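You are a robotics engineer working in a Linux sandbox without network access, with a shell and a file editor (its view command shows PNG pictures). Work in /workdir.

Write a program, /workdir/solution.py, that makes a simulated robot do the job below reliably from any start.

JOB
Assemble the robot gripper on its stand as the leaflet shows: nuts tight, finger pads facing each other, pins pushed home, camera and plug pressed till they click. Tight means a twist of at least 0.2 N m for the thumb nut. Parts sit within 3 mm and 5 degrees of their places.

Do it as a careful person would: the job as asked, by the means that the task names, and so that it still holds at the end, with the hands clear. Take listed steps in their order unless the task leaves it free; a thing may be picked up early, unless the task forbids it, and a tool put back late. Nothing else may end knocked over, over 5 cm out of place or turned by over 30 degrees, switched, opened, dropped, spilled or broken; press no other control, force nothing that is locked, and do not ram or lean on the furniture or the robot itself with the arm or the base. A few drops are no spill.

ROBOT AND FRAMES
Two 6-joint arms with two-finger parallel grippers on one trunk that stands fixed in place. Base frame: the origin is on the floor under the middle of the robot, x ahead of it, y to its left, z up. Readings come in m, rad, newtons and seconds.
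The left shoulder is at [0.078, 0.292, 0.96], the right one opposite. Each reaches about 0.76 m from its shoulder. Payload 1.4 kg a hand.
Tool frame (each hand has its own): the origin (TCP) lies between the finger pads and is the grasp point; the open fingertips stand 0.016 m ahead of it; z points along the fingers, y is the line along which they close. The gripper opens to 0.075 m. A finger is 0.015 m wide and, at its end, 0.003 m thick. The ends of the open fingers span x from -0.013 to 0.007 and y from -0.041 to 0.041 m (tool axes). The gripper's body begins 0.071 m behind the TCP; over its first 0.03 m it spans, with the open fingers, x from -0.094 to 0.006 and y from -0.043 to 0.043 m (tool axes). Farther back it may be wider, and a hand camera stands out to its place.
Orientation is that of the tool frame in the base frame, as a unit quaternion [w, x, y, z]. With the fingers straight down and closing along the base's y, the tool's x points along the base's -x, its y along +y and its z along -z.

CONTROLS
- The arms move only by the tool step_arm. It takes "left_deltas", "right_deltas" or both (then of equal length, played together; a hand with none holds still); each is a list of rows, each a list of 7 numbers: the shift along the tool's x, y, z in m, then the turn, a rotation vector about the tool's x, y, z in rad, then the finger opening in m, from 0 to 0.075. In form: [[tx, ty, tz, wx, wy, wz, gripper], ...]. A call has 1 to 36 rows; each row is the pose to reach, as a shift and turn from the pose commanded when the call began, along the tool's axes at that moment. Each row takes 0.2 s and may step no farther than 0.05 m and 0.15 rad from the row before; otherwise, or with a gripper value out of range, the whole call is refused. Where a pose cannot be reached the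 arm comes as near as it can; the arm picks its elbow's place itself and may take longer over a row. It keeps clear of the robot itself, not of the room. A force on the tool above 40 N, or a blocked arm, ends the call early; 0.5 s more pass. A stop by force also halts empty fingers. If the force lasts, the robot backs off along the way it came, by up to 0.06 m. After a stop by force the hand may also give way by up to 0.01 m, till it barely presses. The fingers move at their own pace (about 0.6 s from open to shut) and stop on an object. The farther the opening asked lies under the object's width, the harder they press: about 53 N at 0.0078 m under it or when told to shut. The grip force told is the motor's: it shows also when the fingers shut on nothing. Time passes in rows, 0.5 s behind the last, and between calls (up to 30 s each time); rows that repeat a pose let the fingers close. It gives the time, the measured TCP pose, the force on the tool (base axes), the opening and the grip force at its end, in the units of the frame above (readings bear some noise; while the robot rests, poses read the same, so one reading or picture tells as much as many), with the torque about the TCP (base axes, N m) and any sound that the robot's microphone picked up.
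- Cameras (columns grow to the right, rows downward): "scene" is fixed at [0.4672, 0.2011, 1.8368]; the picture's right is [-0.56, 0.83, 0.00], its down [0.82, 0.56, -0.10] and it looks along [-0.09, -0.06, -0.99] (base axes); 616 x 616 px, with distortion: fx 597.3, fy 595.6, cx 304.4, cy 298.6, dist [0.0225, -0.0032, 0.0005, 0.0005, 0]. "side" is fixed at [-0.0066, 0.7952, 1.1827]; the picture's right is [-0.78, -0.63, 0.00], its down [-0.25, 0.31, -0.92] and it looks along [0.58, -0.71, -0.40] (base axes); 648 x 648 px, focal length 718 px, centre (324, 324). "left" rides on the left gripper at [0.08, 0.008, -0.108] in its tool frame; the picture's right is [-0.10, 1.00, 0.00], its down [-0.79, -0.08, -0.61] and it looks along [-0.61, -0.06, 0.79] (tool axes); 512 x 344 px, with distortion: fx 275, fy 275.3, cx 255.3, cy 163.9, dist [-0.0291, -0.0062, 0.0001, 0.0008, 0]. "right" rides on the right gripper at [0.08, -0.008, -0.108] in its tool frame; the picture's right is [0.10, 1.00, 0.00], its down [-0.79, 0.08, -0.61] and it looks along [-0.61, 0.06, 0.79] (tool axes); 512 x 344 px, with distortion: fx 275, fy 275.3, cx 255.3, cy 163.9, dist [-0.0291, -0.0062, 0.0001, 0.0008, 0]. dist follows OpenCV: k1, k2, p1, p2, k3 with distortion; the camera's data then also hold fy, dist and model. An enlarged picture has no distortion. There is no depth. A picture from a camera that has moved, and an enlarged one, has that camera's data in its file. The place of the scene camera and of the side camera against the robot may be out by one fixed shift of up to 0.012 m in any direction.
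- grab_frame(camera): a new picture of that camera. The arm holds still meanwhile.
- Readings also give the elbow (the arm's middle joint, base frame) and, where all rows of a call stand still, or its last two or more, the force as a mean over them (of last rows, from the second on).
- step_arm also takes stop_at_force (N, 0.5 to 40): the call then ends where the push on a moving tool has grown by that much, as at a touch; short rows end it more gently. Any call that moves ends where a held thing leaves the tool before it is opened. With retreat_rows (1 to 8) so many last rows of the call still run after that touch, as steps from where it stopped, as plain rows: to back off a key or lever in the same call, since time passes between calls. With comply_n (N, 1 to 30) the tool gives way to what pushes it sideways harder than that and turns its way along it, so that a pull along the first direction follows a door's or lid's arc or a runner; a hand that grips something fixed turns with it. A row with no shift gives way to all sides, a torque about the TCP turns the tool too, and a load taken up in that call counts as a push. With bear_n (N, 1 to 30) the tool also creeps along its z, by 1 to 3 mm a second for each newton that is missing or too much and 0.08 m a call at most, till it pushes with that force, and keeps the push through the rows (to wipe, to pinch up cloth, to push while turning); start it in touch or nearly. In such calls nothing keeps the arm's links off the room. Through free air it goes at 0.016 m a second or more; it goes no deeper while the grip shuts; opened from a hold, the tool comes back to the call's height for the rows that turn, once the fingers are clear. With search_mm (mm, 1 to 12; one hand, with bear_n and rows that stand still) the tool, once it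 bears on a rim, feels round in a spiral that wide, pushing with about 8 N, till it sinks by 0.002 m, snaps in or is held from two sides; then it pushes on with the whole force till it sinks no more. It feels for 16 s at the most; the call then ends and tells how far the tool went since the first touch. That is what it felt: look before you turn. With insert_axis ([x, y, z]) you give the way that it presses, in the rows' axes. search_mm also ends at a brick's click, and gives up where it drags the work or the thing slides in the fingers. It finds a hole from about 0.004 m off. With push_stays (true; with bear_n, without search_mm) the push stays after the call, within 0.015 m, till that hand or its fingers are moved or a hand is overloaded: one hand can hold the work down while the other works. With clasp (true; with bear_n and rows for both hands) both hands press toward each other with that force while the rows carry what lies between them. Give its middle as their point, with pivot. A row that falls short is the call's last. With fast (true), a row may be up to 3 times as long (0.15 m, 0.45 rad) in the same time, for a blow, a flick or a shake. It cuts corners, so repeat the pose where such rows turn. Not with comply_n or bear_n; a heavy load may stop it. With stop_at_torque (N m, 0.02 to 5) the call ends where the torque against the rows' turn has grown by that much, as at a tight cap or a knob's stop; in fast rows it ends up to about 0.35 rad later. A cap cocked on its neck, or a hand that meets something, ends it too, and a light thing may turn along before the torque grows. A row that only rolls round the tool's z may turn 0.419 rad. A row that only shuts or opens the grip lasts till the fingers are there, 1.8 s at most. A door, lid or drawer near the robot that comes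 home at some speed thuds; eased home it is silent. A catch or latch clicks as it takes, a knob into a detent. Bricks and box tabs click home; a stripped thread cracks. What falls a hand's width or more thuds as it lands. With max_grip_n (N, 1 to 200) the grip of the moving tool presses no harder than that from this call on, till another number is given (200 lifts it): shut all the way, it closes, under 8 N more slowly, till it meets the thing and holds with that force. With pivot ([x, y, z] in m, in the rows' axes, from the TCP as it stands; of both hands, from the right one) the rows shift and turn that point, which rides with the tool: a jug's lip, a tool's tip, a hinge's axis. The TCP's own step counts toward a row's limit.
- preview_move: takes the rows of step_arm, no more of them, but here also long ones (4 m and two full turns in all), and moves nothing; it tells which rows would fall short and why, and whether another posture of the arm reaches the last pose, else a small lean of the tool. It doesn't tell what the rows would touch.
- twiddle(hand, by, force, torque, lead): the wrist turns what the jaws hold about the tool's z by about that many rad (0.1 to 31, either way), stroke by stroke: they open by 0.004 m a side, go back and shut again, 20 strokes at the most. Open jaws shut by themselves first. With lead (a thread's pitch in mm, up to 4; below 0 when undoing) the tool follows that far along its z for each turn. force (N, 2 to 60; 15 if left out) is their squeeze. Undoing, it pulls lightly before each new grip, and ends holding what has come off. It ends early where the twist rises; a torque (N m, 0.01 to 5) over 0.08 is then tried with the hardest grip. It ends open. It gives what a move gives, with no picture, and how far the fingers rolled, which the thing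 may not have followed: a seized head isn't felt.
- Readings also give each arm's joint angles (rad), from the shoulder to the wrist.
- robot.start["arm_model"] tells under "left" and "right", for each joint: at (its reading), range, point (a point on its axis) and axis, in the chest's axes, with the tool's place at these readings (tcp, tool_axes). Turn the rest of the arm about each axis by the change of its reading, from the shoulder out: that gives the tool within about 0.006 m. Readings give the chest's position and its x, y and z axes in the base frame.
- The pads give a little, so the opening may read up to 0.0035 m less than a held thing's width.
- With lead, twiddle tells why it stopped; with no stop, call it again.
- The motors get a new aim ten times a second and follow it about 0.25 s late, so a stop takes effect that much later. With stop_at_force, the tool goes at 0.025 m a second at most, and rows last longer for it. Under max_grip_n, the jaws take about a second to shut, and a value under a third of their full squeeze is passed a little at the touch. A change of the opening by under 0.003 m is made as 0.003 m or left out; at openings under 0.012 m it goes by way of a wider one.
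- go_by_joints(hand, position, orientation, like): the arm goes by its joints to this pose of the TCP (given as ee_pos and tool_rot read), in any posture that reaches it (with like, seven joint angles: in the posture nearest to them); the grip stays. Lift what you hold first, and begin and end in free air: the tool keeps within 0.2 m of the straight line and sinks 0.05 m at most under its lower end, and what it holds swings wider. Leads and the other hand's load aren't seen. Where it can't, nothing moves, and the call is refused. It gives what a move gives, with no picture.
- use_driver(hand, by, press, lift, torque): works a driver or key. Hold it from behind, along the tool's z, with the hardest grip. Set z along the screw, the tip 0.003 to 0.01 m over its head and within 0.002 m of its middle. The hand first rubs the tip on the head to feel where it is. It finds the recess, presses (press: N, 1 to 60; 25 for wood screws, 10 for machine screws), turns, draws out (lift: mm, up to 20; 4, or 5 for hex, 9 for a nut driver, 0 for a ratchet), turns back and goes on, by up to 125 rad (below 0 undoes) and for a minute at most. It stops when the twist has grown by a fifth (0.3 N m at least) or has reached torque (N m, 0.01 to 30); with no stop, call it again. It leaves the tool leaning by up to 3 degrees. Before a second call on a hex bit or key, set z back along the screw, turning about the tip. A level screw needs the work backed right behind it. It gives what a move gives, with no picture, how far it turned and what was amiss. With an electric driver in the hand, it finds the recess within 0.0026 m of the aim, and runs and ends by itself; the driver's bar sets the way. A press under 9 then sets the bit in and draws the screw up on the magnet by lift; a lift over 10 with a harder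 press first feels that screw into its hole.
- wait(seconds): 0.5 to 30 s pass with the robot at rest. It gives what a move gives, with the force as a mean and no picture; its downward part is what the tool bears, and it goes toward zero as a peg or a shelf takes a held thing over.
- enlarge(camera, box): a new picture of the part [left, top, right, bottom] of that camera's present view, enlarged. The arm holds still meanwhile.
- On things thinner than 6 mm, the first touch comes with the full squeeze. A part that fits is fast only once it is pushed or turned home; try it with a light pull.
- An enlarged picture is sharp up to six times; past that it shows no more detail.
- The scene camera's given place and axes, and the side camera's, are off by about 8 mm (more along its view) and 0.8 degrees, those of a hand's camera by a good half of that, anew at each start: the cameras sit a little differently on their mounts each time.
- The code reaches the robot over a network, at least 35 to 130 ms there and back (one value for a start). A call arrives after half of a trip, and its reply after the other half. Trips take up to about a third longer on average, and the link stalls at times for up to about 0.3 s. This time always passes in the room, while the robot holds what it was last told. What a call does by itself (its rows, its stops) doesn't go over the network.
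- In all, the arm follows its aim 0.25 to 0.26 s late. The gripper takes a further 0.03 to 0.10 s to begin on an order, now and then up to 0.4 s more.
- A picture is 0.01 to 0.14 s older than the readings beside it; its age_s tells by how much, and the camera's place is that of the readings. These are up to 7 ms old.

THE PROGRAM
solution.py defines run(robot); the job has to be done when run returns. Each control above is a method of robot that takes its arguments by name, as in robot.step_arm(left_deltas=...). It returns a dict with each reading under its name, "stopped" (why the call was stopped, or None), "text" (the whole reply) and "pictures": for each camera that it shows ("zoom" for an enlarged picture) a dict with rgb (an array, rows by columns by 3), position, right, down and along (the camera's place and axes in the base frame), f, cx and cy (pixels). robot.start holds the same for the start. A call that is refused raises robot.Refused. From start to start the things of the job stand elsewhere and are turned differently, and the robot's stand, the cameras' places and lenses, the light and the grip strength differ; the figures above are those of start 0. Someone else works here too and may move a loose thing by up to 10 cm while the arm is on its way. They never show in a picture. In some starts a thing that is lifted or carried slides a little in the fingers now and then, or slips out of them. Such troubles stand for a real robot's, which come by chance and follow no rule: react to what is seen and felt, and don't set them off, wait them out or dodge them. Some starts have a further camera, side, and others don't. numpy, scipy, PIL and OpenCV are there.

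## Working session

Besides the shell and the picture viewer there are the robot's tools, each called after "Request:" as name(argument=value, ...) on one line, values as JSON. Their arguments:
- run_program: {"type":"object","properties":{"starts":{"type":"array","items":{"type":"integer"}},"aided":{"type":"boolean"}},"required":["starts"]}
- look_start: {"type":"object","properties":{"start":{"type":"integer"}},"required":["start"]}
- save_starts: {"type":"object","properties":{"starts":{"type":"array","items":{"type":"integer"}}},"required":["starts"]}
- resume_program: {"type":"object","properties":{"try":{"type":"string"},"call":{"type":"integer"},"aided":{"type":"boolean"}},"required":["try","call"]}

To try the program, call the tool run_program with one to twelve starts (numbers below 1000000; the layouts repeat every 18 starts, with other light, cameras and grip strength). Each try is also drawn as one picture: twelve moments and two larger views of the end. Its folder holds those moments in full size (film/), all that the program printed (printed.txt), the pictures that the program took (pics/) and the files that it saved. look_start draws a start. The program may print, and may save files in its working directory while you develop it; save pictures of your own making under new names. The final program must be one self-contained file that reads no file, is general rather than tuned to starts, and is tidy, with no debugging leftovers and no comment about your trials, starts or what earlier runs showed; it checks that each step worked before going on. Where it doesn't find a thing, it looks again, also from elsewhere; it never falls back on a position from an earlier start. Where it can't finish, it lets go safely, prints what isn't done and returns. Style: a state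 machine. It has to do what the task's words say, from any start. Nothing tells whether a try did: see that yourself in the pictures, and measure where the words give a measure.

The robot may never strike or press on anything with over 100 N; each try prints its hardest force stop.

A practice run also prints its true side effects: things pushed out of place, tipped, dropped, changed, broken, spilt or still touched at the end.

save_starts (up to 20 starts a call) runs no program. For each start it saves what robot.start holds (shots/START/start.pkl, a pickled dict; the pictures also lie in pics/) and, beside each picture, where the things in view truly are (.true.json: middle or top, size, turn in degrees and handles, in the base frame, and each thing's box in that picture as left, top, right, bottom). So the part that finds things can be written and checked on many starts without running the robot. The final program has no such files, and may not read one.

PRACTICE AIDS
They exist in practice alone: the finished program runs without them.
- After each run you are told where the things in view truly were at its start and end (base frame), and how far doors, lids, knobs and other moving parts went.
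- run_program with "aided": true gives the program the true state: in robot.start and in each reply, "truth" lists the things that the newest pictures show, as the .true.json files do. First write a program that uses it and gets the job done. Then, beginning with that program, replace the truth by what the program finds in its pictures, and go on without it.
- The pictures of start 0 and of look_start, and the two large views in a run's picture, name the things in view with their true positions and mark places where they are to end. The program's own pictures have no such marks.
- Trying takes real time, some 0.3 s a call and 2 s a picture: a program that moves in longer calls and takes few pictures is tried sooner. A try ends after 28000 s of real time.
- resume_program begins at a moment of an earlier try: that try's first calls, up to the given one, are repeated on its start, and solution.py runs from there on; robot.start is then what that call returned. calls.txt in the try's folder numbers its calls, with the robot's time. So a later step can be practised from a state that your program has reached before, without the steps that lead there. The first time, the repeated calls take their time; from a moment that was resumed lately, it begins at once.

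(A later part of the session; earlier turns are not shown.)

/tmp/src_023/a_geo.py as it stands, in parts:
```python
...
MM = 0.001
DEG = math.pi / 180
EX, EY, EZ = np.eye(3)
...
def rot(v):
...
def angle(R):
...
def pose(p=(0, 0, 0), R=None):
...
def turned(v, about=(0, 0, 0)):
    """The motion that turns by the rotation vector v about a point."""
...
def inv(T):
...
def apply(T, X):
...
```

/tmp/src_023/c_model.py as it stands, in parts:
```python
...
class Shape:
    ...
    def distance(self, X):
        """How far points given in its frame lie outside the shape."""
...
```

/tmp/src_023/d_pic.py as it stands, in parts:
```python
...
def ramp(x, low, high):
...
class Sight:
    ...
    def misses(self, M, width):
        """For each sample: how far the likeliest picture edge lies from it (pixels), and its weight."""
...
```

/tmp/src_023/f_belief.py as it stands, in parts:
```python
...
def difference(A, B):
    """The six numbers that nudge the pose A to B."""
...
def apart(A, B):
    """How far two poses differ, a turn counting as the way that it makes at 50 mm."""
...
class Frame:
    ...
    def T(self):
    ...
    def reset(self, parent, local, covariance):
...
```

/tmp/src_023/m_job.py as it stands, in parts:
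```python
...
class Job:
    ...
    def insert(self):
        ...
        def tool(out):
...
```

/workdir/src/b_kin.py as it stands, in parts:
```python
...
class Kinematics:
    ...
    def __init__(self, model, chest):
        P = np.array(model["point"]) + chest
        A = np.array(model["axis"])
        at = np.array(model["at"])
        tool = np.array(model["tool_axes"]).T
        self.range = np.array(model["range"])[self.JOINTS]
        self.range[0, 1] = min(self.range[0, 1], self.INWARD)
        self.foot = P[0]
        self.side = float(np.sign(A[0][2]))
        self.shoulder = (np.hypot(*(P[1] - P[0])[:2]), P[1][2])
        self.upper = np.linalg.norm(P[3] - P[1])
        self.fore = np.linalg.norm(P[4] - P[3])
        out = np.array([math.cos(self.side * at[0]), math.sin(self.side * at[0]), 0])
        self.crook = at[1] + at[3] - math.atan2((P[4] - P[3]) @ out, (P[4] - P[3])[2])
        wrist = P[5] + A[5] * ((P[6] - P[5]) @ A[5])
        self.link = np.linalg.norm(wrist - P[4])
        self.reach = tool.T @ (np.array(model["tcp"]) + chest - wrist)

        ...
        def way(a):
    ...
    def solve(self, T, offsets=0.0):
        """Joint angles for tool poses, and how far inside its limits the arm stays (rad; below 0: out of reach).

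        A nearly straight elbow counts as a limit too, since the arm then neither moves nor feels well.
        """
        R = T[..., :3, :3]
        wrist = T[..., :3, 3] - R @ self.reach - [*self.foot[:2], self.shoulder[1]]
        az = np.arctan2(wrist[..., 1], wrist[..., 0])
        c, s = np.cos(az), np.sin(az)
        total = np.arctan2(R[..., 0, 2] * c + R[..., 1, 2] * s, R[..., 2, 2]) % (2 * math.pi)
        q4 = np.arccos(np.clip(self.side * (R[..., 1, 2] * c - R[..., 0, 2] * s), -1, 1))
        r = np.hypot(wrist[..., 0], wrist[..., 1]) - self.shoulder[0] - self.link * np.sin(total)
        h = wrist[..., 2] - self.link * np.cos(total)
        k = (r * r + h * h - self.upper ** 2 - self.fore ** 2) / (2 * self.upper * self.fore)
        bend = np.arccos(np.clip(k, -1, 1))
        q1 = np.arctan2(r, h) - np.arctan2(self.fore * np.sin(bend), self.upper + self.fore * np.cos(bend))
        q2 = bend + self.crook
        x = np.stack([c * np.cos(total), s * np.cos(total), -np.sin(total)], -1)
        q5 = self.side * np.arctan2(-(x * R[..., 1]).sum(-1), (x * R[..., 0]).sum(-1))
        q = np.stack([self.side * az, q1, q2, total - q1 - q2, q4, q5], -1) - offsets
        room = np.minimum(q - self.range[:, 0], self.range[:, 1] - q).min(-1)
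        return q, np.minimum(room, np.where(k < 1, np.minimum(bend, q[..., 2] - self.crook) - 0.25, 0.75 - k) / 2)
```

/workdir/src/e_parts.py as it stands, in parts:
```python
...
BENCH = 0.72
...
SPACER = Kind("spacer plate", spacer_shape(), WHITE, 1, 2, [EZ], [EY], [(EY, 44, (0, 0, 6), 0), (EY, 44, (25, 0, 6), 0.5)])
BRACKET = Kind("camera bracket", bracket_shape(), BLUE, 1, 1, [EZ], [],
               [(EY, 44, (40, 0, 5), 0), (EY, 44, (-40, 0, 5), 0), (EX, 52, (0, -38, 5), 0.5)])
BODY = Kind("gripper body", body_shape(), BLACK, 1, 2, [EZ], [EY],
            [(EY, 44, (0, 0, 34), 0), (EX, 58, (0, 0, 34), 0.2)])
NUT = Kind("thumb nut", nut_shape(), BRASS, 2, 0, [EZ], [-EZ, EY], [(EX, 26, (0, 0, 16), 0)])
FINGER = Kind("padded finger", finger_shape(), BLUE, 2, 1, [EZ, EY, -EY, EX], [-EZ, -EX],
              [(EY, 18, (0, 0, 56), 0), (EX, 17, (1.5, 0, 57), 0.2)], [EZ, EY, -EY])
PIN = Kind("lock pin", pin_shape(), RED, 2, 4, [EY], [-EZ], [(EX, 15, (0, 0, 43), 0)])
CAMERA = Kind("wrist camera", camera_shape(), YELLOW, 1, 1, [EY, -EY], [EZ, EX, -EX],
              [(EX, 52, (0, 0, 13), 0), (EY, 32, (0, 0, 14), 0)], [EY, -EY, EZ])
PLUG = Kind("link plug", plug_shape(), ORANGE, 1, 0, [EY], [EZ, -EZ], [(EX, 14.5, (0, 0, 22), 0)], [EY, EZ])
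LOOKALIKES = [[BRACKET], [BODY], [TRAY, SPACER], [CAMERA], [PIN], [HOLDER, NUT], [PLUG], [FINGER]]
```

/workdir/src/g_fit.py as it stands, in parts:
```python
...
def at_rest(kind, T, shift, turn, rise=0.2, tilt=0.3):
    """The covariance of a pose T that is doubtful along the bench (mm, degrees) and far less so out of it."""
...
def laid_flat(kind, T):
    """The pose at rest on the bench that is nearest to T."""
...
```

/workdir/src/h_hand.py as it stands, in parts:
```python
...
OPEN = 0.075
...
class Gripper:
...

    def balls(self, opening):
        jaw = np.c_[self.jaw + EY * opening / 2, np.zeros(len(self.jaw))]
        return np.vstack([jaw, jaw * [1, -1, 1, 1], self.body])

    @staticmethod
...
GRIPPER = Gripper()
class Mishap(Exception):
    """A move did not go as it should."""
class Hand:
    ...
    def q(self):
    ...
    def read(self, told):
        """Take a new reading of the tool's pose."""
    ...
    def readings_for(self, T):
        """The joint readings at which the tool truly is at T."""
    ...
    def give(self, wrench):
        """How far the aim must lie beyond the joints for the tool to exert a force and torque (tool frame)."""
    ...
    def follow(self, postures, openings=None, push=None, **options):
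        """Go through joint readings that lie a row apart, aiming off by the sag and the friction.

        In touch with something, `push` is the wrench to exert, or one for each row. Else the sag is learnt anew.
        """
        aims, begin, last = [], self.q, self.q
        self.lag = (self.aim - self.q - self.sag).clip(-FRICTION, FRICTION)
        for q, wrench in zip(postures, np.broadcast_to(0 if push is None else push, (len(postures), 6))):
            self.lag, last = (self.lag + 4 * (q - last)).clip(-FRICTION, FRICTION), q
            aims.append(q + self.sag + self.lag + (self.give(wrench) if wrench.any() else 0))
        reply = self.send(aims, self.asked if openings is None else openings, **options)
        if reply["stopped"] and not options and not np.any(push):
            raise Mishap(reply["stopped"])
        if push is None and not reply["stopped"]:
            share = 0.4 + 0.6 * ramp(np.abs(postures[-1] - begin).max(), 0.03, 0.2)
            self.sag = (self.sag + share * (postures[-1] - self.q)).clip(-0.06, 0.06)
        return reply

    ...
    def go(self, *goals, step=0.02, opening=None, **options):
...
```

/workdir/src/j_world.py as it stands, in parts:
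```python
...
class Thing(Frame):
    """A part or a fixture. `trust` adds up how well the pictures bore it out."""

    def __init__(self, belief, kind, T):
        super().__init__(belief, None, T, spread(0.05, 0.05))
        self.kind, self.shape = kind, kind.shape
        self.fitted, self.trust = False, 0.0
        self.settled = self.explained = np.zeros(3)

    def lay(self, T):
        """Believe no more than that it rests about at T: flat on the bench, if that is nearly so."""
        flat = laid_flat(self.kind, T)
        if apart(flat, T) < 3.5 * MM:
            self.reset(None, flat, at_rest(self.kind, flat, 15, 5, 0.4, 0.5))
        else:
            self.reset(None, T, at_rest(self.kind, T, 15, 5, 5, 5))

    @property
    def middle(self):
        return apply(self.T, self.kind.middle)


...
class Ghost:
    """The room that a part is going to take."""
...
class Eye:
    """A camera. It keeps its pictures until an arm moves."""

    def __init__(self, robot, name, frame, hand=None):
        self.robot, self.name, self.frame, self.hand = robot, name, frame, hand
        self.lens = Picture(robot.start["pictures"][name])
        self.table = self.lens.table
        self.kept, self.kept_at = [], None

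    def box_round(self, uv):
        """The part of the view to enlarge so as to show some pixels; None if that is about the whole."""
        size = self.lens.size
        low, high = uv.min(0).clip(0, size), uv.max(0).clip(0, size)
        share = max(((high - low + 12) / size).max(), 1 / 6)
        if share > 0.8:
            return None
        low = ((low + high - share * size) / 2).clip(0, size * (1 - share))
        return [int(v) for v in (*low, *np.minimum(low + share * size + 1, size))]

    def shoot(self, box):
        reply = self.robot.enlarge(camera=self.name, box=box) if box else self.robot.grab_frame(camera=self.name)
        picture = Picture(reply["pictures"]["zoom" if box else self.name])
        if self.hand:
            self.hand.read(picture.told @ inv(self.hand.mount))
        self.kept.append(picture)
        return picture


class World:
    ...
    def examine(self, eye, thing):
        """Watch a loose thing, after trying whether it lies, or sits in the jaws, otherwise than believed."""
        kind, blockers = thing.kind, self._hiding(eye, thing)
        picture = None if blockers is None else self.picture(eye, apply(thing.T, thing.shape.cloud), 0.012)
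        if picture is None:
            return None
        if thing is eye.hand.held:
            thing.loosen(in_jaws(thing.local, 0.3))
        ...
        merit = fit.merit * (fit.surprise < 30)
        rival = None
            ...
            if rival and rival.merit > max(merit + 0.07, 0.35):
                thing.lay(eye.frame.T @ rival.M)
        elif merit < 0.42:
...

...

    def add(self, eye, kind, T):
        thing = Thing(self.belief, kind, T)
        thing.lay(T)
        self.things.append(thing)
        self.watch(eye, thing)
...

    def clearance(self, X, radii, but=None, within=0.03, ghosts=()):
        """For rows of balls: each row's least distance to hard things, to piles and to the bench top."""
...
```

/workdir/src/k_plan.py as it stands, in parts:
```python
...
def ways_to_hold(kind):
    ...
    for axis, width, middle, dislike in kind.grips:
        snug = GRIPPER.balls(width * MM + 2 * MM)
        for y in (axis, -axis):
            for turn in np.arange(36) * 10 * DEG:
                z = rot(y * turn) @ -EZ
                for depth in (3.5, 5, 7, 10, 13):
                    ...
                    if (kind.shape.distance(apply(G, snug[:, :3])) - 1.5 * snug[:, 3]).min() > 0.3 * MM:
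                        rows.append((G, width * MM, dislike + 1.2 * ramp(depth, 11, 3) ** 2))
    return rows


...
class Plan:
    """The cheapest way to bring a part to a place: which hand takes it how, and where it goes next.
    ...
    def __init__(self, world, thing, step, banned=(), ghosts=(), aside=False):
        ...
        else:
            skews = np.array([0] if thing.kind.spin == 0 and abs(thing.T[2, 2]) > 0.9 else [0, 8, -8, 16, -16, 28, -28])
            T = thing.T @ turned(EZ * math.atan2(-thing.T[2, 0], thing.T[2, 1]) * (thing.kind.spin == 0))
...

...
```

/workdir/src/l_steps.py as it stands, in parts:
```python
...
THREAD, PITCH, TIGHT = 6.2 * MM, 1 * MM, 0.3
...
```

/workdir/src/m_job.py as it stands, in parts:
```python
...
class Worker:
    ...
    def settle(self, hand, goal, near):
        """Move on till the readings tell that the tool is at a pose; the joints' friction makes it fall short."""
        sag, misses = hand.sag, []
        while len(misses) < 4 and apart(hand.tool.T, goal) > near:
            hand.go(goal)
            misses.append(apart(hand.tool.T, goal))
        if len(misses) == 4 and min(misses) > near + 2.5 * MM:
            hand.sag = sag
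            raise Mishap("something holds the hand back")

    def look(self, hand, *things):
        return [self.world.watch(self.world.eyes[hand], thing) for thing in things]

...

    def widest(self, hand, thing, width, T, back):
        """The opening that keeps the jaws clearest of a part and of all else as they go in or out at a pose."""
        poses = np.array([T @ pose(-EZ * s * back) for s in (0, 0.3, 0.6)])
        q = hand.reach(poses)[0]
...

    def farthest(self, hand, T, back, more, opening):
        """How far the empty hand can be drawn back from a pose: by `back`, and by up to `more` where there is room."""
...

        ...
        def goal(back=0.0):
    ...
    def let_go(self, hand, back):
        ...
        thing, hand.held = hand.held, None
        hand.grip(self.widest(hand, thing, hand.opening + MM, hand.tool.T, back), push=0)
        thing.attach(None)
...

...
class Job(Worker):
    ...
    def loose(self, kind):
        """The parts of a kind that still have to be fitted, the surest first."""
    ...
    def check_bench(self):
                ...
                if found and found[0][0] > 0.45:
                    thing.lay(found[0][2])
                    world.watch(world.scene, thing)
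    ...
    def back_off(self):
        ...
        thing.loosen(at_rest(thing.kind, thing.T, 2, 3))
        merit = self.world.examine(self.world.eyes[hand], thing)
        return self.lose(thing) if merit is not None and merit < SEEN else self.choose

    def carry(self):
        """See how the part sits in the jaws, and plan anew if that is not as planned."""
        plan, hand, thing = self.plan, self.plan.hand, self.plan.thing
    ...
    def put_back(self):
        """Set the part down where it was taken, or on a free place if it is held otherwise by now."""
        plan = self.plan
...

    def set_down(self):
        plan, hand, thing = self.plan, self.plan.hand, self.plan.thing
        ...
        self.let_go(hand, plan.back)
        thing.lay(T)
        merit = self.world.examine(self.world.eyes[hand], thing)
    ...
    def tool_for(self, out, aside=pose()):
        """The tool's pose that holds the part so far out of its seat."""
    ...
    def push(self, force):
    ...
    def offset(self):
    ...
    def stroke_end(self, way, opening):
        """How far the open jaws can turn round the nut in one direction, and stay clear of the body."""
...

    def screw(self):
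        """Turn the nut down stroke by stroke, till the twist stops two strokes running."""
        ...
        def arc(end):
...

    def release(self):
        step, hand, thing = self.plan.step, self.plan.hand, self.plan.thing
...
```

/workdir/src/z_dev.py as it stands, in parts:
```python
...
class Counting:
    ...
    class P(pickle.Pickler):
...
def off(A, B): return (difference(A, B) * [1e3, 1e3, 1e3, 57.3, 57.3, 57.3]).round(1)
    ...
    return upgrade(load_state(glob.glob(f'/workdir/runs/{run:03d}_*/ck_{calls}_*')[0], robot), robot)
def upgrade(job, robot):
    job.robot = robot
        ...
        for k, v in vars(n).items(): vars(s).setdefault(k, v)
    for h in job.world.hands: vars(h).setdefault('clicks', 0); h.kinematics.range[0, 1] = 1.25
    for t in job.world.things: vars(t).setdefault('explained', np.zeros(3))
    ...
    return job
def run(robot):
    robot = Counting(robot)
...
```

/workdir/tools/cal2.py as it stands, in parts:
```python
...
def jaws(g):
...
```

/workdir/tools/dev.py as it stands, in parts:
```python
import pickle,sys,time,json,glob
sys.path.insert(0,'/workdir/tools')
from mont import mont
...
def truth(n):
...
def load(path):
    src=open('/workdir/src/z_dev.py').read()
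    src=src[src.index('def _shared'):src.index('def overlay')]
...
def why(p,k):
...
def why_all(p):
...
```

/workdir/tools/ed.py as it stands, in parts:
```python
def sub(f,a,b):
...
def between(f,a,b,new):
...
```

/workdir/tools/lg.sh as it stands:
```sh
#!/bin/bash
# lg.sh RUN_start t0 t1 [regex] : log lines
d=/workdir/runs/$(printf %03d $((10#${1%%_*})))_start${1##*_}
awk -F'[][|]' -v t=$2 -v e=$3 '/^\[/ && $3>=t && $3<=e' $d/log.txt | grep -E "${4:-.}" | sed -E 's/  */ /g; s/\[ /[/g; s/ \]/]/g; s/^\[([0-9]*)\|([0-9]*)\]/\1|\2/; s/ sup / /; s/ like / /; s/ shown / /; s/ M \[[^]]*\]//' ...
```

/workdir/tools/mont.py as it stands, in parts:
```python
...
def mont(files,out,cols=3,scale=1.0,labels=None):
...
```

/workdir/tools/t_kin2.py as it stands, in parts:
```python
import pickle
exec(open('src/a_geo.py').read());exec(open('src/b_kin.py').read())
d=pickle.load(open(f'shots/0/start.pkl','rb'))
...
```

```bash
cd /workdir && cat > /tmp/e.py <<'EOF'
import sys; sys.path.insert(0,'/workdir/tools')
from ed import *
between('b_kin.py','        room = np.minimum(q - self.range',None,'''        room = np.minimum(q - self.range[:, 0], self.range[:, 1] - q).min(-1)
        elbow = np.where(k < 1, np.minimum(bend, q[..., 2] - self.crook), 1 - k)
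        return q, np.minimum(room, (np.minimum(elbow, math.pi / 2 - np.abs(q[..., 4] - math.pi / 2)) - 0.25) / 2)
''')
sub('b_kin.py','A nearly straight elbow counts','A nearly straight elbow or wrist counts')
sub('b_kin.py','''        wrist = P[5] + A[5]''','''        self.range[2, 0] = self.crook + 0.15
        wrist = P[5] + A[5]''')
sub('h_hand.py','''            aims.append(q + self.sag + self.lag + (self.give(wrench) if wrench.any() else 0))''',
'''            aims.append(np.clip(q + self.sag + self.lag + (self.give(wrench) if wrench.any() else 0), *self.kinematics.range.T))''')
sub('z_dev.py','h.kinematics.range[0, 1] = 1.25','h.kinematics.range[0, 1] = 1.25; h.kinematics.range[2, 0] = 0.39')
between('m_job.py','        sag, misses = hand.sag, []','    def look(self','''        sag, misses = hand.sag, []
        while len(misses) < 4 and apart(hand.tool.T, goal) > near:
            hand.go(goal)
            misses.append(difference(goal, hand.tool.T)[:3])
        if len(misses) == 4 and np.linalg.norm(np.mean(misses[2:], 0)) > near + 2.5 * MM:
            hand.sag = sag
            raise Mishap("something holds the hand back")

''')
between('m_job.py','        poses = np.array([T @ pose(-EZ * s * back)','    def farthest','''        openings, costs = np.minimum(width + np.array([5, 7, 11, 16, 22, 30]) * MM, OPEN), []
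        for opening in openings:
            X = np.vstack([apply(T @ pose(-EZ * s * back), GRIPPER.jaws(opening)) for s in (0, 0.3, 0.6)])
            hard, piles, top = self.world.clearance(X, 0.0, thing)
            own = thing.shape.distance(apply(inv(thing.T), X)).min()
            gaps = np.array([hard, piles + 5 * MM, 2 * top + 9 * MM, own, (opening - width) / 2])
            costs.append(np.exp(-gaps / (3 * MM)).sum())
        return openings[np.argmin(costs)]

''')
sub('m_job.py','def widest(self, hand, thing, width, T, back)','def widest(self, thing, width, T, back)')
for _ in range(3): sub('m_job.py','self.widest(hand, ','self.widest(')
sub('h_hand.py','''    def balls(self, opening):
        jaw = np.c_[self.jaw + EY * opening / 2, np.zeros(len(self.jaw))]
        return np.vstack([jaw, jaw * [1, -1, 1, 1], self.body])
''','''    def jaws(self, opening):
        jaw = self.jaw + EY * opening / 2
        return np.vstack([jaw, jaw * [1, -1, 1]])

    def balls(self, opening):
        return np.vstack([np.pad(self.jaws(opening), ((0, 0), (0, 1))), self.body])
''')
sub('k_plan.py','''        snug = GRIPPER.balls(width * MM + 2 * MM)''','''        snug, wide = GRIPPER.balls((width + 2) * MM), GRIPPER.jaws((width + 14) * MM)''')
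sub('k_plan.py','''                        rows.append((G, width * MM, dislike + 1.2 * ramp(depth, 11, 3) ** 2))''',
'''                        cramped = ramp(kind.shape.distance(apply(G, wide)).min(), 6.5 * MM, 0)
                        rows.append((G, width * MM, dislike + 1.2 * ramp(depth, 11, 3) ** 2 + 8 * cramped ** 2))''')
sub('e_parts.py','[(EY, 44, (40, 0, 5), 0), (EY, 44, (-40, 0, 5), 0), (EX, 52, (0, -38, 5), 0.5)]','[(EY, 44, (x, 0, 5), abs(x) / 15 - 2.6) for x in (-47, -40, 40, 47)] + [(EX, 52, (0, y, 5), 0.5) for y in (-38, -45)]')
between('m_job.py','    def screw(self):','    def release','''    def arc(self, end):
        """Postures that take the hand round the nut's axis to an angle."""
        step, begin = self.plan.step, self.offset()[5]
        turns = np.linspace(begin, end, int(abs(end - begin) / 0.135) + 2)[1:]
        return np.array([self.plan.hand.readings_for(self.tool_for(step.out, turned(EZ * turn))) for turn in turns])

    def twist(self):
        """Twist the nut on a little at a time, and tell whether it stands up to well over the torque asked for."""
        hand, begin = self.plan.hand, self.offset()[5]
        for turn in np.arange(1, 6) * 3 * DEG:
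            reply = hand.follow(self.arc(begin - turn)[[-1, -1]], push=0)
            log('at twist', reply[hand.name + "_wrist_torque"], round((begin - self.offset()[5]) / DEG, 1))
            if reply[hand.name + "_wrist_torque"][2] > 1.3 * TIGHT:
                return True
        return False

    def stroke(self, end):
        """Shut the jaws on the nut and turn it to an angle. Tells whether it came tight on the way."""
        hand = self.plan.hand
        for limit in np.array([1, 1.5, 2]) * TIGHT:
            if self.offset()[5] < end + 5 * DEG:
                break
            if not hand.follow(np.vstack([[hand.q] * 2, self.arc(end)]), 0, push=0, stop_at_torque=limit)["stopped"]:
                break
            if self.twist():
                return True
        return False

    def screw(self):
        """Turn the nut down stroke by stroke till it is tight."""
        step, hand, opening = self.plan.step, self.plan.hand, self.plan.width + 9 * MM
        low, high = self.stroke_end(-1, opening), self.stroke_end(1, opening)
        log('at range', round(low / DEG), round(high / DEG))
        step.out = float(np.clip(step.out, 0, THREAD))
        hand.follow(self.arc(low), push=self.push(2))
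        for _ in range(int((step.out / PITCH + 2.5) * 2 * math.pi / (high - low))):
            hand.follow(np.vstack([[hand.q] * 2, self.arc(high)]), opening)
            self.settle(hand, self.tool_for(step.out, turned(EZ * high)), 5 * MM)
            log('at back', off(step.goal(step.out), self.plan.thing.T))
            begin = self.offset()[5]
            step.tight = self.stroke(low)
            step.out = max(step.out - PITCH * (begin - self.offset()[5]) / (2 * math.pi), 0)
            log('at stroke', round((begin - self.offset()[5]) / DEG), step.tight, off(step.goal(step.out), self.plan.thing.T))
            if step.tight:
                break
        hand.follow(np.array([hand.q] * 2), opening, push=0)
        hand.follow(self.arc(0))
        return self.release

''')
EOF
python3 /tmp/e.py; tools/build.sh; cat > /tmp/t.py <<'EOF'
import sys; sys.path.insert(0,'/workdir/tools')
def log(*a): pass
exec(open('/workdir/tools/dev.py').read())
src=open('/workdir/src/z_dev.py').read();exec(src[src.index('def upgrade'):src.index('def run(')])
job=upgrade(load('/workdir/runs/035_start24/ck_1297_choose.pkl'),None);w=job.world
t=job.loose(PLUG)[0];print(t.middle,t.T[:3,2],w.hands[1].base.T[:3,3])
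p=Plan(w,t,job.steps[-1]);print(p.total);why_all(p)
ids=[k for k,e in enumerate(p.entries) if e[0]==0];ids.sort(key=lambda k:p.cost[k])
for k in ids[:6]: print(why(p,k))
EOF
python3 /tmp/t.py; W=160 tools/lg.sh 35_25 1050 1063 "fit#|servo|STATE|exam"
```

```text
2732 solution.py
[ 0.691 -0.36   0.727] [ 0.611  0.791 -0.004] [ 0.047  0.001 -0.005]
inf
  n 4 ok 0    pl0 right cost 1037.2 g 1.1 z [ 0.52  0.38 -0.77] room 0.05 hard -20.0 room pile 16.2 top 0.9
  n 2290 ok 1294    pl1 right cost 1.0 g 0.3 z [-0. -0. -1.] room 0.24 hard 3.3 lock pin pile 143.6 top 97.1
   pl0 right cost 1037.2 g 1.1 z [ 0.52  0.38 -0.77] room 0.05 hard -20.0 room pile 16.2 top 0.9
   pl0 right cost 1037.3 g 1.1 z [ 0.52  0.38 -0.77] room 0.05 hard -20.0 room pile 16.2 top 0.9
   pl0 right cost 1043.0 g 1.1 z [ 0.58  0.26 -0.77] room 0.18 hard -4.8 room pile 6.8 top 0.9
   pl0 right cost 1043.1 g 1.1 z [ 0.58  0.26 -0.77] room 0.18 hard -4.8 room pile 6.8 top 0.9
920|1054 examine padded finger 0.46 sur 0 None
920|1054 fit#486 left finger12 0.47 0.99 92 sur 0 z3.1 d [-0.1 0.1 0.6 -0.1 -0.1 0.1] sd 1.6 0.9
921|1055 fit#487 left finger11 0.84 1.00 53 sur 2 z4.8 d [0.7 -0.6 -0.4 -0. 0. -0.1] sd 1.0 0.5
922|1055 fit#488 left nut7 0.37 0.08 114 sur 5 z5.8 d [0.8 -0. 0.6 -0. -0.1 -0.] sd 0.7 0.7
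923|1056 fit#489 left nut8 0.92 0.99 29 sur 2 z5.9 d [0.4 0. -0.3 -0. -0.1 0.] sd 0.7 0.8
924|1056 fit#490 left body2 0.68 1.00 300 sur 2 z2.0 d [0.3 -0.1 0.4 -0. 0. -0.1] sd 0.5 0.2
924|1056 fit#491 left bracket1 0.74 1.00 334 sur 0 z2.0 d [-0. -0. 0.1 -0. 0. 0.] sd 0.4 0.2
924|1056 fit#492 left stand0 0.92 0.75 159 sur 2 z2.0 d [0.3 0.1 0.3 0.1 -0.1 -0.] sd 0.4 0.1
924|1056 STATE enter
926|1058 examine padded finger 0.43 sur 0 None
926|1058 fit#493 left finger12 0.44 0.98 91 sur 0 z3.0 d [-0. 0.1 0.4 -0. -0. 0.1] sd 1.5 1.0
927|1059 fit#494 left finger11 0.84 1.00 66 sur 1 z4.8 d [-0.1 -0.1 0.1 0. -0. -0.1] sd 0.6 0.5
928|1060 fit#495 left nut7 0.59 0.51 112 sur 0 z5.9 d [-0. 0. -0.1 0. -0. -0.] sd 0.4 0.7
929|1061 fit#496 left nut8 0.95 1.00 25 sur 0 z5.9 d [0.1 0. 0. -0. -0. 0.] sd 0.4 0.8
930|1061 fit#497 left body2 0.66 0.98 284 sur 1 z2.0 d [0.1 0. 0. -0. 0. -0.1] sd 0.3 0.1
930|1061 fit#498 left bracket1 0.72 1.00 334 sur 1 z2.0 d [-0.1 0. 0.1 0. 0. -0.] sd 0.3 0.1
930|1061 fit#499 left stand0 0.96 0.80 141 sur 0 z2.0 d [0. 0. 0.1 0. -0. 0.] sd 0.3 0.1
930|1062 fit#500 left finger12 0.44 0.98 91 sur 0 z3.0 d [-0. 0. 0.2 -0. -0. 0.1] sd 1.3 0.9
930|1062 fit#501 left body2 0.66 1.00 282 sur 0 z2.0 d [0.1 0. 0. -0. 0. -0.1] sd 0.2 0.1
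930|1062 servo [-3.1 1.1 8.1 -0.6 -0.3 -0.1]
```

```bash
cd /workdir && cat > /tmp/t.py <<'EOF'
import sys; sys.path.insert(0,'/workdir/tools')
def log(*a): pass
exec(open('/workdir/tools/dev.py').read())
for n in (6,16):
  for t in truth(n):
    if t['name'] in('leaflet','link plug','pop shield','battery','shock cradle'): print(n,t['name'],t['centre'],t['size'],t['yaw'],t['tilt'])
EOF
python3 /tmp/t.py; grep -n "plug" runs/035_start24/log.txt | grep fit# | tail -4 | cut -c1-80; ls runs/035_start24/pics | tail -8
```

```text
6 link plug [0.686, -0.353, 0.727] [0.015, 0.015, 0.033] 53.0 90
6 shock cradle [0.39, -0.455, 0.74] [0.054, 0.054, 0.041] -90.0 0
6 battery [0.5, -0.443, 0.749] [0.014, 0.014, 0.05] -90.0 0
6 pop shield [0.5, -0.509, 0.812] [0.06, 0.01, 0.176] -90.0 0
6 leaflet [0.672, -0.042, 0.867] [0.42, 0.121, 0.295] -90.0 0
16 link plug [0.665, -0.298, 0.727] [0.015, 0.015, 0.033] 51.0 90
16 shock cradle [0.44, -0.405, 0.74] [0.054, 0.054, 0.041] -90.0 0
16 leaflet [0.68, -0.036, 0.867] [0.42, 0.121, 0.295] -91.0 0
16 battery [0.55, -0.393, 0.749] [0.014, 0.014, 0.05] -90.0 0
16 pop shield [0.55, -0.459, 0.812] [0.06, 0.01, 0.176] -90.0 0
2035:[1372|1564]   fit#739 scene plug10 sup 0.66 like 0.93 shown 107 sur 0 z5.9 
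2038:[1375|1566]   fit#740 right plug10 sup 0.68 like 0.89 shown 118 sur 1 z5.8 
2040:[1375|1567]   fit#741 right plug10 sup 0.68 like 0.89 shown 118 sur 0 z5.8 
2044:[1378|1569]   fit#744 scene plug10 sup 0.65 like 0.93 shown 107 sur 0 z5.9 
958_zoom.json
958_zoom.png
959_zoom.json
959_zoom.png
962_zoom.json
962_zoom.png
963_zoom.json
963_zoom.png
```

```bash
cd /workdir && python3 - <<'EOF'
import sys,glob; sys.path.insert(0,'/workdir/tools')
from mont import mont
fs=sorted(glob.glob('/workdir/runs/035_start24/pics/*_right.png'),key=lambda f:int(f.split('/')[-1].split('_')[0]))
print([f.split('/')[-1] for f in fs[-4:]])
from PIL import Image
a=Image.open('/workdir/shots/6/pics/000_scene.png').crop((0,150,420,480));b=Image.open('/workdir/shots/16/pics/000_scene.png').crop((0,150,420,480));a.save('/tmp/a.png');b.save('/tmp/b.png')
mont(['/workdir/shots/6/pics/000_scene.png','/workdir/shots/16/pics/000_scene.png',fs[-1],fs[-2]],'/workdir/v/a.png',2,1.0,['6','16','a','b'])
EOF
```

```text
['1416_right.png', '1422_right.png', '1426_right.png', '1432_right.png']
```

View /workdir/v/a.png

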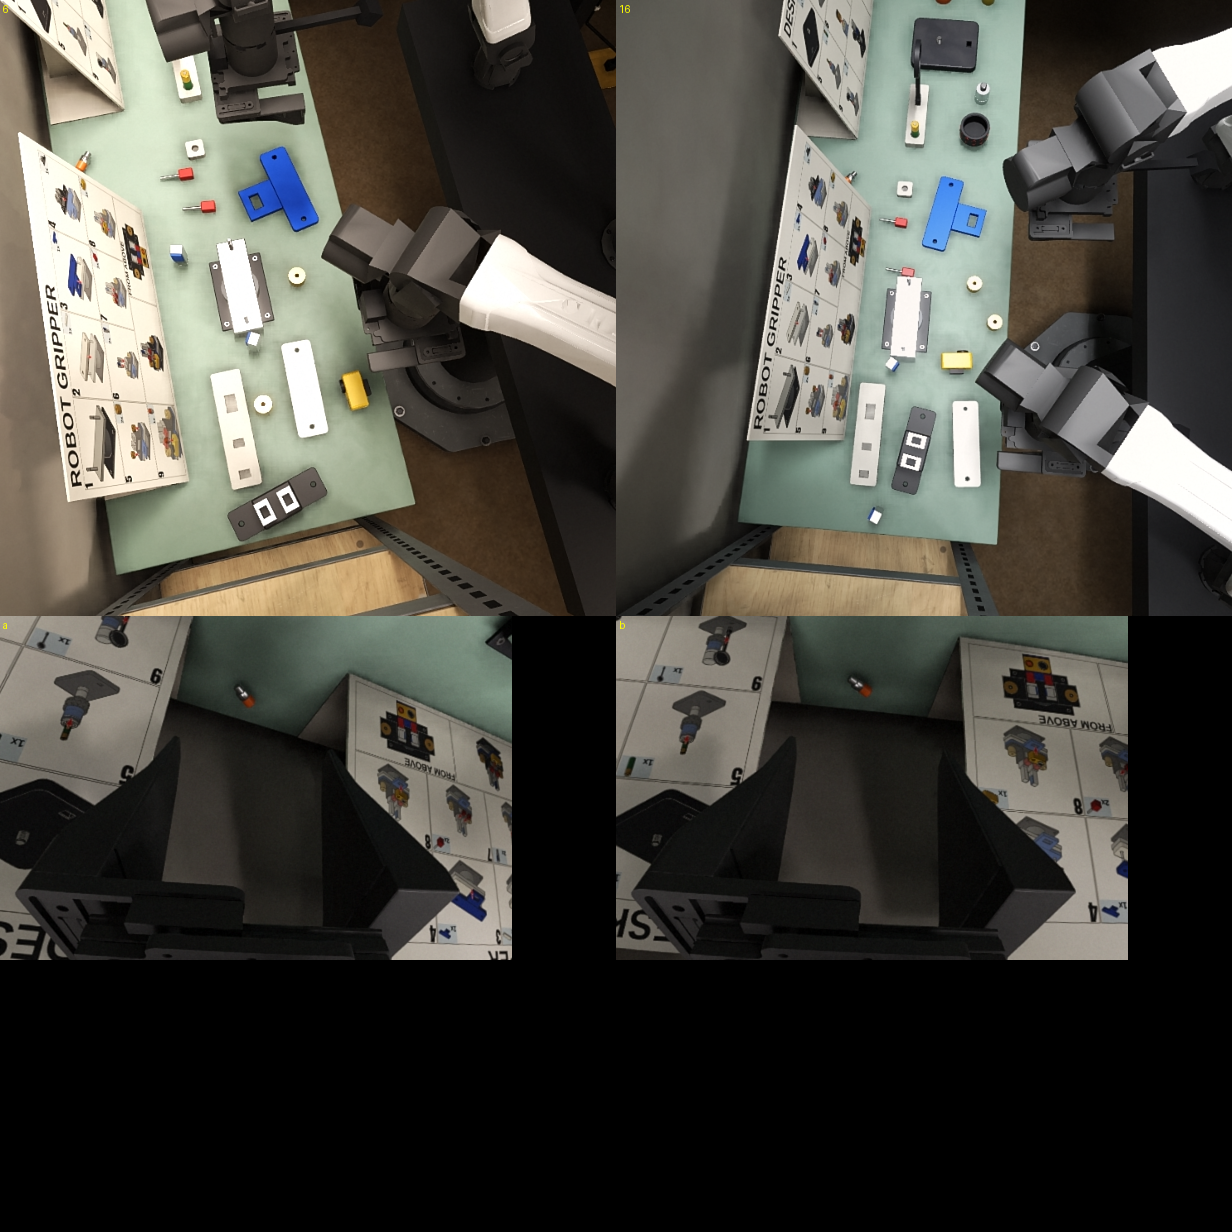

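```bash
cd /workdir && W=150 tools/lg.sh 35_27 0 400 "cand.*finger|PLAN|STATE (find|put)|MISHAP"; W=120 tools/lg.sh 35_27 150 400 "finger1[0-9]" | head -30; W=120 tools/lg.sh 35_27 225 256 "mv|exam|servo|nut"
```

```text
0|0 STATE find_stand
52|57 cand scene finger 0.75 [0.517 -0.14] | finger 0.52 [0.445 -0.013]
87|136 cand left finger 0.69 [0.517 -0.146]
103|150 cand left finger 0.68 [0.519 -0.142]
137|176 cand right finger 0.59 [0.518 -0.138]
147|184 STATE find
162|210 PLAN thumb nut right 11.1 False take [0.291 0.166 -0.942] leave [0. 0.342 -0.94] [0.335 -0.065 0.72]
185|230 STATE put_back
214|255 STATE find
254|308 PLAN thumb nut right 17.3 False take [0.269 0.207 -0.941] leave [0. 0.342 -0.94] [0.335 -0.065 0.72]
309|355 STATE find
349|400 PLAN link plug right 9.1 False take [0.127 -0.325 -0.937] leave [0.171 0.296 -0.94] [0.432 0.041 0.727]
103|150 fit#51 left finger13 0.74 0.88 191 sur 0 z2.8 d [-0.2 -0. 0. -0.1 0.4 -0.] sd 21.2 5.1
119|162 fit#65 right finger12 0.65 0.86 321 sur 3 z5.8 d [-0.1 -0.1 -0. -0.1 0.1 -0.7] sd 0.4 0.5
120|163 fit#66 right finger13 0.06 0.67 238 sur 0 z5.9 d [-0. -0.3 -0.1 -0. -0. 0.1] sd 1.0 0.9
132|171 fit#75 right finger12 0.64 0.70 316 sur 0 z5.6 d [-0.1 0. 0.1 0.1 0. -0.1] sd 0.4 0.4
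137|176 fit#76 right finger13 0.64 0.86 302 sur 1 z2.6 d [-0. -0.4 0.4 -0.3 0.5 -0.2] sd 21.2 5.1
147|184 fit#88 scene finger12 0.56 0.76 262 sur 0 z5.9 d [0. 0. 0. 0. 0. 0.1] sd 0.5 0.3
152|188 fit#91 right finger13 0.78 1.00 70 sur 0 z1.8 d [-1.6 0.1 5.2 -0.2 0.3 0.4] sd 22.2 8.7
162|196 fit#103 scene finger12 0.59 0.75 262 sur 0 z5.9 d [0.1 0. 0.1 0. -0. 0.1] sd 0.4 0.3
167|217 fit#106 right finger13 0.55 1.00 42 sur 12 z3.8 d [-15.8 0.9 -12.9 0.2 4.8 -1.3] sd 6.6 4.6
189|234 fit#111 right finger13 0.56 1.00 51 sur 21 z2.6 d [4.6 -0.3 4.3 0.2 -0.5 -0.2] sd 2.5 3.8
214|255 fit#123 scene finger11 0.59 0.75 262 sur 0 z5.9 d [0. 0. 0. 0. -0. 0.1] sd 0.4 0.3
227|267 fit#129 right finger11 0.70 0.80 284 sur 2 z3.5 d [-0. -0.2 -0.3 0. -0.1 -0.1] sd 0.4 0.3
228|268 fit#130 right finger12 0.30 1.00 79 sur 1 z4.5 d [-0.1 -0.1 -0.1 0.1 0. -0.2] sd 1.4 3.0
254|292 fit#145 scene finger11 0.91 0.80 60 sur 0 z5.9 d [-0. 0. 0. 0. -0. 0.] sd 0.4 0.3
308|355 fit#166 scene finger11 0.61 0.75 263 sur 0 z5.9 d [0. 0. 0. 0. -0. 0.1] sd 0.4 0.3
309|355 fit#167 scene finger12 0.64 1.00 51 sur 8 z5.9 d [1.5 -0.1 1.4 -0.1 -0.3 0.4] sd 1.4 3.0
336|381 fit#178 left finger11 0.54 0.80 305 sur 0 z3.7 d [0. 0. 0.1 0. -0. -0.] sd 0.2 0.3
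348|394 fit#189 scene finger11 0.60 0.75 263 sur 0 z5.9 d [0. 0. 0. 0. -0. 0.1] sd 0.3 0.2
349|394 fit#190 scene finger12 0.77 1.00 51 sur 2 z5.9 d [0.4 -0. 0.3 -0.1 -0.1 0.6] sd 1.1 2.8
179|225 mv r 1 [-3.5 1.8 -3.1 0.4 -0.8 -0.3 42.] F [6.0, 2.6, 2.6] o 42.1 0.5 
180|225 mv r 1 [1.8 -1.4 0.9 -0.4 0.2 0.1 42.] F [1.9, 1.2, 3.5] o 42.1 0.9 
181|226 mv r 1 [7.4 0.3 5.2 0.3 1.3 -0.1 42.] F [-0.9, 0.4, 4.2] o 42.1 0.1 
182|226 mv r 1 [1.1 -0.9 0.4 0. 0.2 0.4 42.] F [-6.2, -2.4, 5.7] o 42.1 0.3 
183|227 mv r 3 [-1.5 -0. -0.5 -0. -0.3 -0. 0.] F [-3.03, -1.8, 3.59] o 24.8 52.2 
184|229 mv r 5 [-20.1 0.2 -40. 0. -1.2 -0.1 0.] F [-0.5, 0.0, -6.3] o 24.8 51.8 
185|230 examine thumb nut 0.16 sur 0 0.14 [-0. -4.4 3.3 -17.3 -0. 0.]
185|230 fit#108 right nut8 0.32 0.15 19 sur 0 z2.8 d [0. 0.1 0.2 0.1 -0. 0.] sd 1.9 1.6
186|231 mv r 1 [-6.9 -0.1 -10.2 -0.2 -0.9 -0.1 0.] F [6.3, 2.3, -12.4] o 24.8 52.1 
187|232 examine thumb nut 0.11 sur 0 0.10 [-0. -1.1 0.5 -4. -0. -0.]
187|232 fit#109 right nut8 0.22 0.13 28 sur 0 z2.8 d [0. 0.1 0.2 0.1 -0. 0.] sd 2.0 1.7
189|234 fit#112 right nut8 0.37 0.19 18 sur 0 z2.8 d [0. 0.1 0.2 0.1 -0. 0.] sd 2.0 1.7
189|234 servo [-5.6 1. 6. -0.1 -1.3 0.1]
190|235 mv r 1 [5.2 5.7 23. -0.3 -0. -0.1 0.] F [-9.3, -4.8, -1.8] o 24.8 52.1 
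191|236 mv r 1 [-2.4 0.4 1.4 -0.1 -0.6 -0.5 0.] F [7.2, 2.6, -3.9] o 24.8 51.3 
192|236 mv r 1 [1.8 0.6 2.3 -0.1 0.1 -0. 0.] F [-7.3, -3.9, -0.6] o 24.8 52.0 
193|237 fit#113 right nut8 0.44 0.51 19 sur 0 z3.2 d [-0.1 0.1 0.2 0.1 0. -0.] sd 2.0 1.7
193|237 servo [-0.4 -0.6 1.6 -0.1 -0. 0.1]
194|238 mv r 1 [-1.5 -5.3 -1.1 0.2 -0.2 0.6 0.] F [-0.7, -0.4, -1.8] o 24.8 51.7 
195|238 mv r 1 [-0.2 -0.6 1. 0. -0.1 -0.1 0.] F [-2.1, -0.9, -0.7] o 24.8 52.1 
196|239 mv r 1 [3.4 -1.4 2.3 0.4 0.4 0. 0.] F [7.8, 3.1, -1.6] o 24.8 51.5 
197|240 mv r 1 [0. 0.6 -0.4 -0.4 0.2 0.1 0.] F [-9.9, -4.6, 0.9] o 24.8 52.2 
198|241 fit#114 right nut8 0.66 0.44 38 sur 0 z3.2 d [-0.1 0.1 0.1 0.1 0. -0.] sd 2.0 1.7
198|241 servo [2.8 -0.2 3.8 0.2 0.2 -0.]
199|242 mv r 1 [1.8 3.9 3. 0.3 0.1 -0.4 0.] F [1.7, 0.5, -1.0] o 24.8 52.3 
200|243 mv r 1 [-1.8 1.2 -1.8 -0.4 -0. -0.1 0.] F [-9.1, -3.7, -0.2] o 24.8 52.2 
201|244 mv r 1 [1.7 -1.2 2. 0.5 0. 0.4 0.] F [1.2, 1.3, -0.5] o 24.8 51.8 
202|244 mv r 1 [2.6 -4.5 0.1 0.2 0.5 0. 0.] F [3.6, 2.2, -1.8] o 24.8 51.9 
203|245 mv r 2 [9.6 2.9 10.2 -0.2 1.3 0.2 0.] F [1.2, 0.5, 1.6] o 24.8 52.1 
204|246 mv r 3 [-8.6 -0. -6.1 0.1 -1.1 -0.1 41.8] F [-4.03, -1.77, 0.23] o 41.9 0.1 
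205|247 mv r 5 [-7.3 -1.8 -43.1 -0. -0.8 0.3 41.8] F [3.3, 1.6, -1.0] o 41.9 0.0 
206|248 examine thumb nut 0.09 sur 0 0.33 [-1.7 -12.9 12.9 1.2 -126.8 -126.8]
207|249 fit#115 right nut8 0.16 0.43 43 sur 0 z1.6 d [2.7 1.1 0.1 0.1 0. 0.] sd 21.2 5.1
214|255 fit#122 scene nut8 0.71 0.97 179 sur 0 z5.9 d [0. -0. -0.1 -0. 0. 0.] sd 0.4 2.0
```

View /workdir/shots/9/pics/000_scene.png

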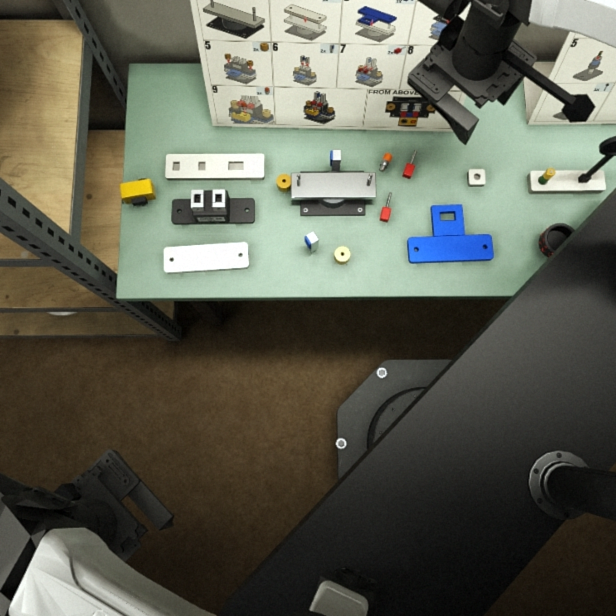

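```bash
cd /workdir && cat > /tmp/e.py <<'EOF'
import sys; sys.path.insert(0,'/workdir/tools')
from ed import *
between('j_world.py','    def lay(self, T):','    @property','')
sub('j_world.py','''    def add(self, eye, kind, T):
        thing = Thing(self.belief, kind, T)
        thing.lay(T)
''','''    def lay(self, thing, T):
        """Believe no more than that a thing rests about at T: flat if that is nearly so, and maybe on another thing."""
        kind, flat = thing.kind, laid_flat(thing.kind, T)
        if apart(flat, T) > 3.5 * MM:
            return thing.reset(None, T, at_rest(kind, T, 15, 5, 5, 5))
        foot = apply(flat, kind.shape.cloud)
        foot = foot[foot[:, 2] < BENCH + 2 * MM]
        borne = any(other.shape.distance(apply(inv(other.T), foot)).min() < 3 * MM
                    for other in self.things if other.kind.radius > kind.radius)
        return thing.reset(None, flat, at_rest(kind, flat, 15, 5, 6 if borne else 0.4, 0.5))

    def add(self, eye, kind, T):
        thing = Thing(self.belief, kind, T)
        self.lay(thing, T)
''')
sub('j_world.py','thing.lay(eye.frame.T @ rival.M)','self.lay(thing, eye.frame.T @ rival.M)')
sub('m_job.py','thing.lay(found[0][2])','world.lay(thing, found[0][2])')
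sub('m_job.py','thing.lay(T)','self.world.lay(thing, T)')
sub('j_world.py','        self.kept.append(picture)','        self.kept = self.kept[:1] + self.kept[1:][-3:] + [picture]')
sub('j_world.py','It keeps its pictures until','It keeps a few of its pictures until')
sub('m_job.py','''        merit = self.world.examine(self.world.eyes[hand], thing)
        if merit is not None and merit < 0.25:
            return self.put_back
        if apart(inv''','''        self.world.examine(self.world.eyes[hand], thing)
        if apart(inv''')
sub('m_job.py','''        self.world.examine(self.world.eyes[hand], thing)
        if apart(before, thing.local) > 4 * MM:
''','''        merit = self.world.examine(self.world.eyes[hand], thing)
        if merit is not None and merit < 0.25:
            return self.put_back
        if apart(before, thing.local) > 4 * MM:
''')
between('m_job.py','''        """Set the part down where it was taken''','    def set_down','''        """Set the part down on a free place, or else where it was taken, and avoid this grasp from now on."""
        plan = self.plan
        self.banned.append((plan.hand, self.taken_from @ plan.grasp))
        self.plan = Plan(self.world, plan.thing, plan.step, self.banned, aside=True)
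        if self.plan.total == np.inf:
            self.plan, plan.end = plan, self.taken_from
        return self.set_down

''')
sub('k_plan.py','z = rot(y * turn) @ -EZ','z = rot(y * turn) @ (EX if axis[2] else -EZ)')
sub('k_plan.py','[0, 8, -8, 16, -16, 28, -28]','[0, 8, -8, 16, -16, 28, -28, 40, -40]')
sub('e_parts.py','[(EX, 14.5, (0, 0, 22), 0)], [EY, EZ])','\n            [(EX, 14.5, (0, 0, 22), 0), (EZ, 33, (0, 0, 16.5), 4)], [EY, EZ])')
sub('e_parts.py','[EZ, -EZ], \n','[EZ, -EZ],\n')
EOF
python3 /tmp/e.py; tools/build.sh; cat > tools/plans.py <<'EOF'
import sys; sys.path.insert(0,'/workdir/tools')
def log(*a): pass
exec(open('/workdir/tools/dev.py').read())
src=open('/workdir/src/z_dev.py').read();exec(src[src.index('def upgrade'):src.index('def run(')])
for run in sys.argv[1:]:
    run,_,k=run.partition('@')
    fs=sorted(glob.glob(f'/workdir/runs/{run}/ck_*'),key=lambda f:int(f.split('ck_')[1].split('_')[0]))
    job=upgrade(load(fs[int(k or 0)]),None);w=job.world;out=[]
    todo=[s for s in job.steps if not s.done]
    for i,step in enumerate(todo):
        if i and todo[i-1].kind is step.kind: continue
        for t in job.loose(step.kind):
            t0=time.time();p=Plan(w,t,step,(),[Ghost(b.kind,b.goal()) for b in todo[:i]])
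            out.append(f"{t.kind.name.split()[-1][:4]} {p.total:.0f}"+('' if p.total==np.inf else f"{p.hand.name[0]}{'' if p.final else '~'}{'s%d'%(angle(p.skew)/DEG) if p.total>9 else ''}{'w33' if t.kind is PLUG and p.width>.03 else ''}")+(f"({time.time()-t0:.0f}s)" if time.time()-t0>4 else ''))
    print(run,'; '.join(out),flush=True)
EOF
export OMP_NUM_THREADS=1; python3 tools/plans.py 035_start24@-2 035_start27 035_start22 035_start23 035_start25 035_start26 034_start1
```

```text
2733 solution.py
035_start24 plug 14r~s134w33
035_start27 plat inf; brac 17rs0; body 27rs172(8s); nut inf(5s); nut 60rs103(13s); fing 7r; fing 2r; pin 21ls0; pin 25r~s16; came inf; plug 27r~s7(18s)
035_start22 plat 20ls179; brac 10ls0; body 14ls180; nut 17ls130(11s); nut 21ls125(6s); fing 11ls7; fing 7l; pin 13ls16; pin 24ls27; came inf(7s); plug inf(24s)
035_start23 plat 12ls0; brac 22ls15(5s); body 10ls180; nut inf(4s); nut 45ls164(9s); fing 11l~s8; fing 5l; pin inf; pin 8l; came 41l~s0(7s); plug 23rs0(11s)
035_start25 plat 21ls179; brac inf(5s); body 15ls16; nut 41r~s150(9s); nut 45l~s76(8s); fing 15ls0; fing 6l; pin 18rs8; pin 14ls0; came inf; plug 18rs179(21s)
035_start26 plat 16ls0; brac 29ls0; body 18l~s0(6s); nut 45ls1(9s); nut 57ls50(8s); fing 5l; fing 10l~s0; pin 22ls0; pin 22ls0; came 48l~s27(10s); plug 13r~s0(4s)
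034_start1 plat 24ls164; brac 19rs0; body 16ls0(6s); nut inf(6s); nut 47ls51(8s); fing 6l; fing 16rs8; pin 16rs15; pin 20rs0; came 49l~s0(7s); plug 17r~s8(7s)
```

```bash
cd /workdir && cat > /tmp/t.py <<'EOF'
import sys; sys.path.insert(0,'/workdir/tools')
def log(*a): pass
exec(open('/workdir/tools/dev.py').read())
for k in (SPACER,NUT,PLUG,BODY,FINGER,PIN,CAMERA,BRACKET):
    r=ways_to_hold(k);c=np.array([x[2] for x in r]);print(k.name,len(r),np.percentile(c,[0,25,50,100]))
G=ways_to_hold(SPACER)[3][0];print(G,SPACER.shape.distance(apply(G,GRIPPER.jaws(.058))).min(),ramp(.007,.0065,0))
EOF
python3 /tmp/t.py; grep -n "def ramp" -A4 src/a_geo.py; sed -n 114,123p src/c_model.py
```

```text
spacer plate 652 [0.    0.3   0.675 1.555]
thumb nut 360 [0.    0.019 0.3   1.055]
link plug 720 [0.    0.3   2.527 5.055]
gripper body 538 [0.    0.2   0.5   7.224]
padded finger 720 [0.    0.2   0.4   1.255]
lock pin 360 [0.    0.019 0.3   1.055]
wrist camera 720 [0.    0.019 0.3   1.055]
camera bracket 1484 [0.067 0.552 1.121 8.048]
[[-1.     0.     0.     0.001]
 [ 0.     1.     0.     0.   ]
 [ 0.     0.    -1.     0.01 ]
 [ 0.     0.     0.     1.   ]] 0.007000000000000002 0.0
    def distance(self, X):
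        """How far points given in its frame lie outside the shape."""
        out = np.full(len(X), np.inf)
        for into, half, corner in self.boxes:
            x, y, z = (np.abs(apply(into, X)) - half).T
            flat = np.hypot(x.clip(0), y.clip(0)) + np.maximum(x, y).clip(None, 0) - corner
            out = np.minimum(out, np.hypot(flat.clip(0), z.clip(0)) + np.maximum(flat, z).clip(None, 0))
        return out
```

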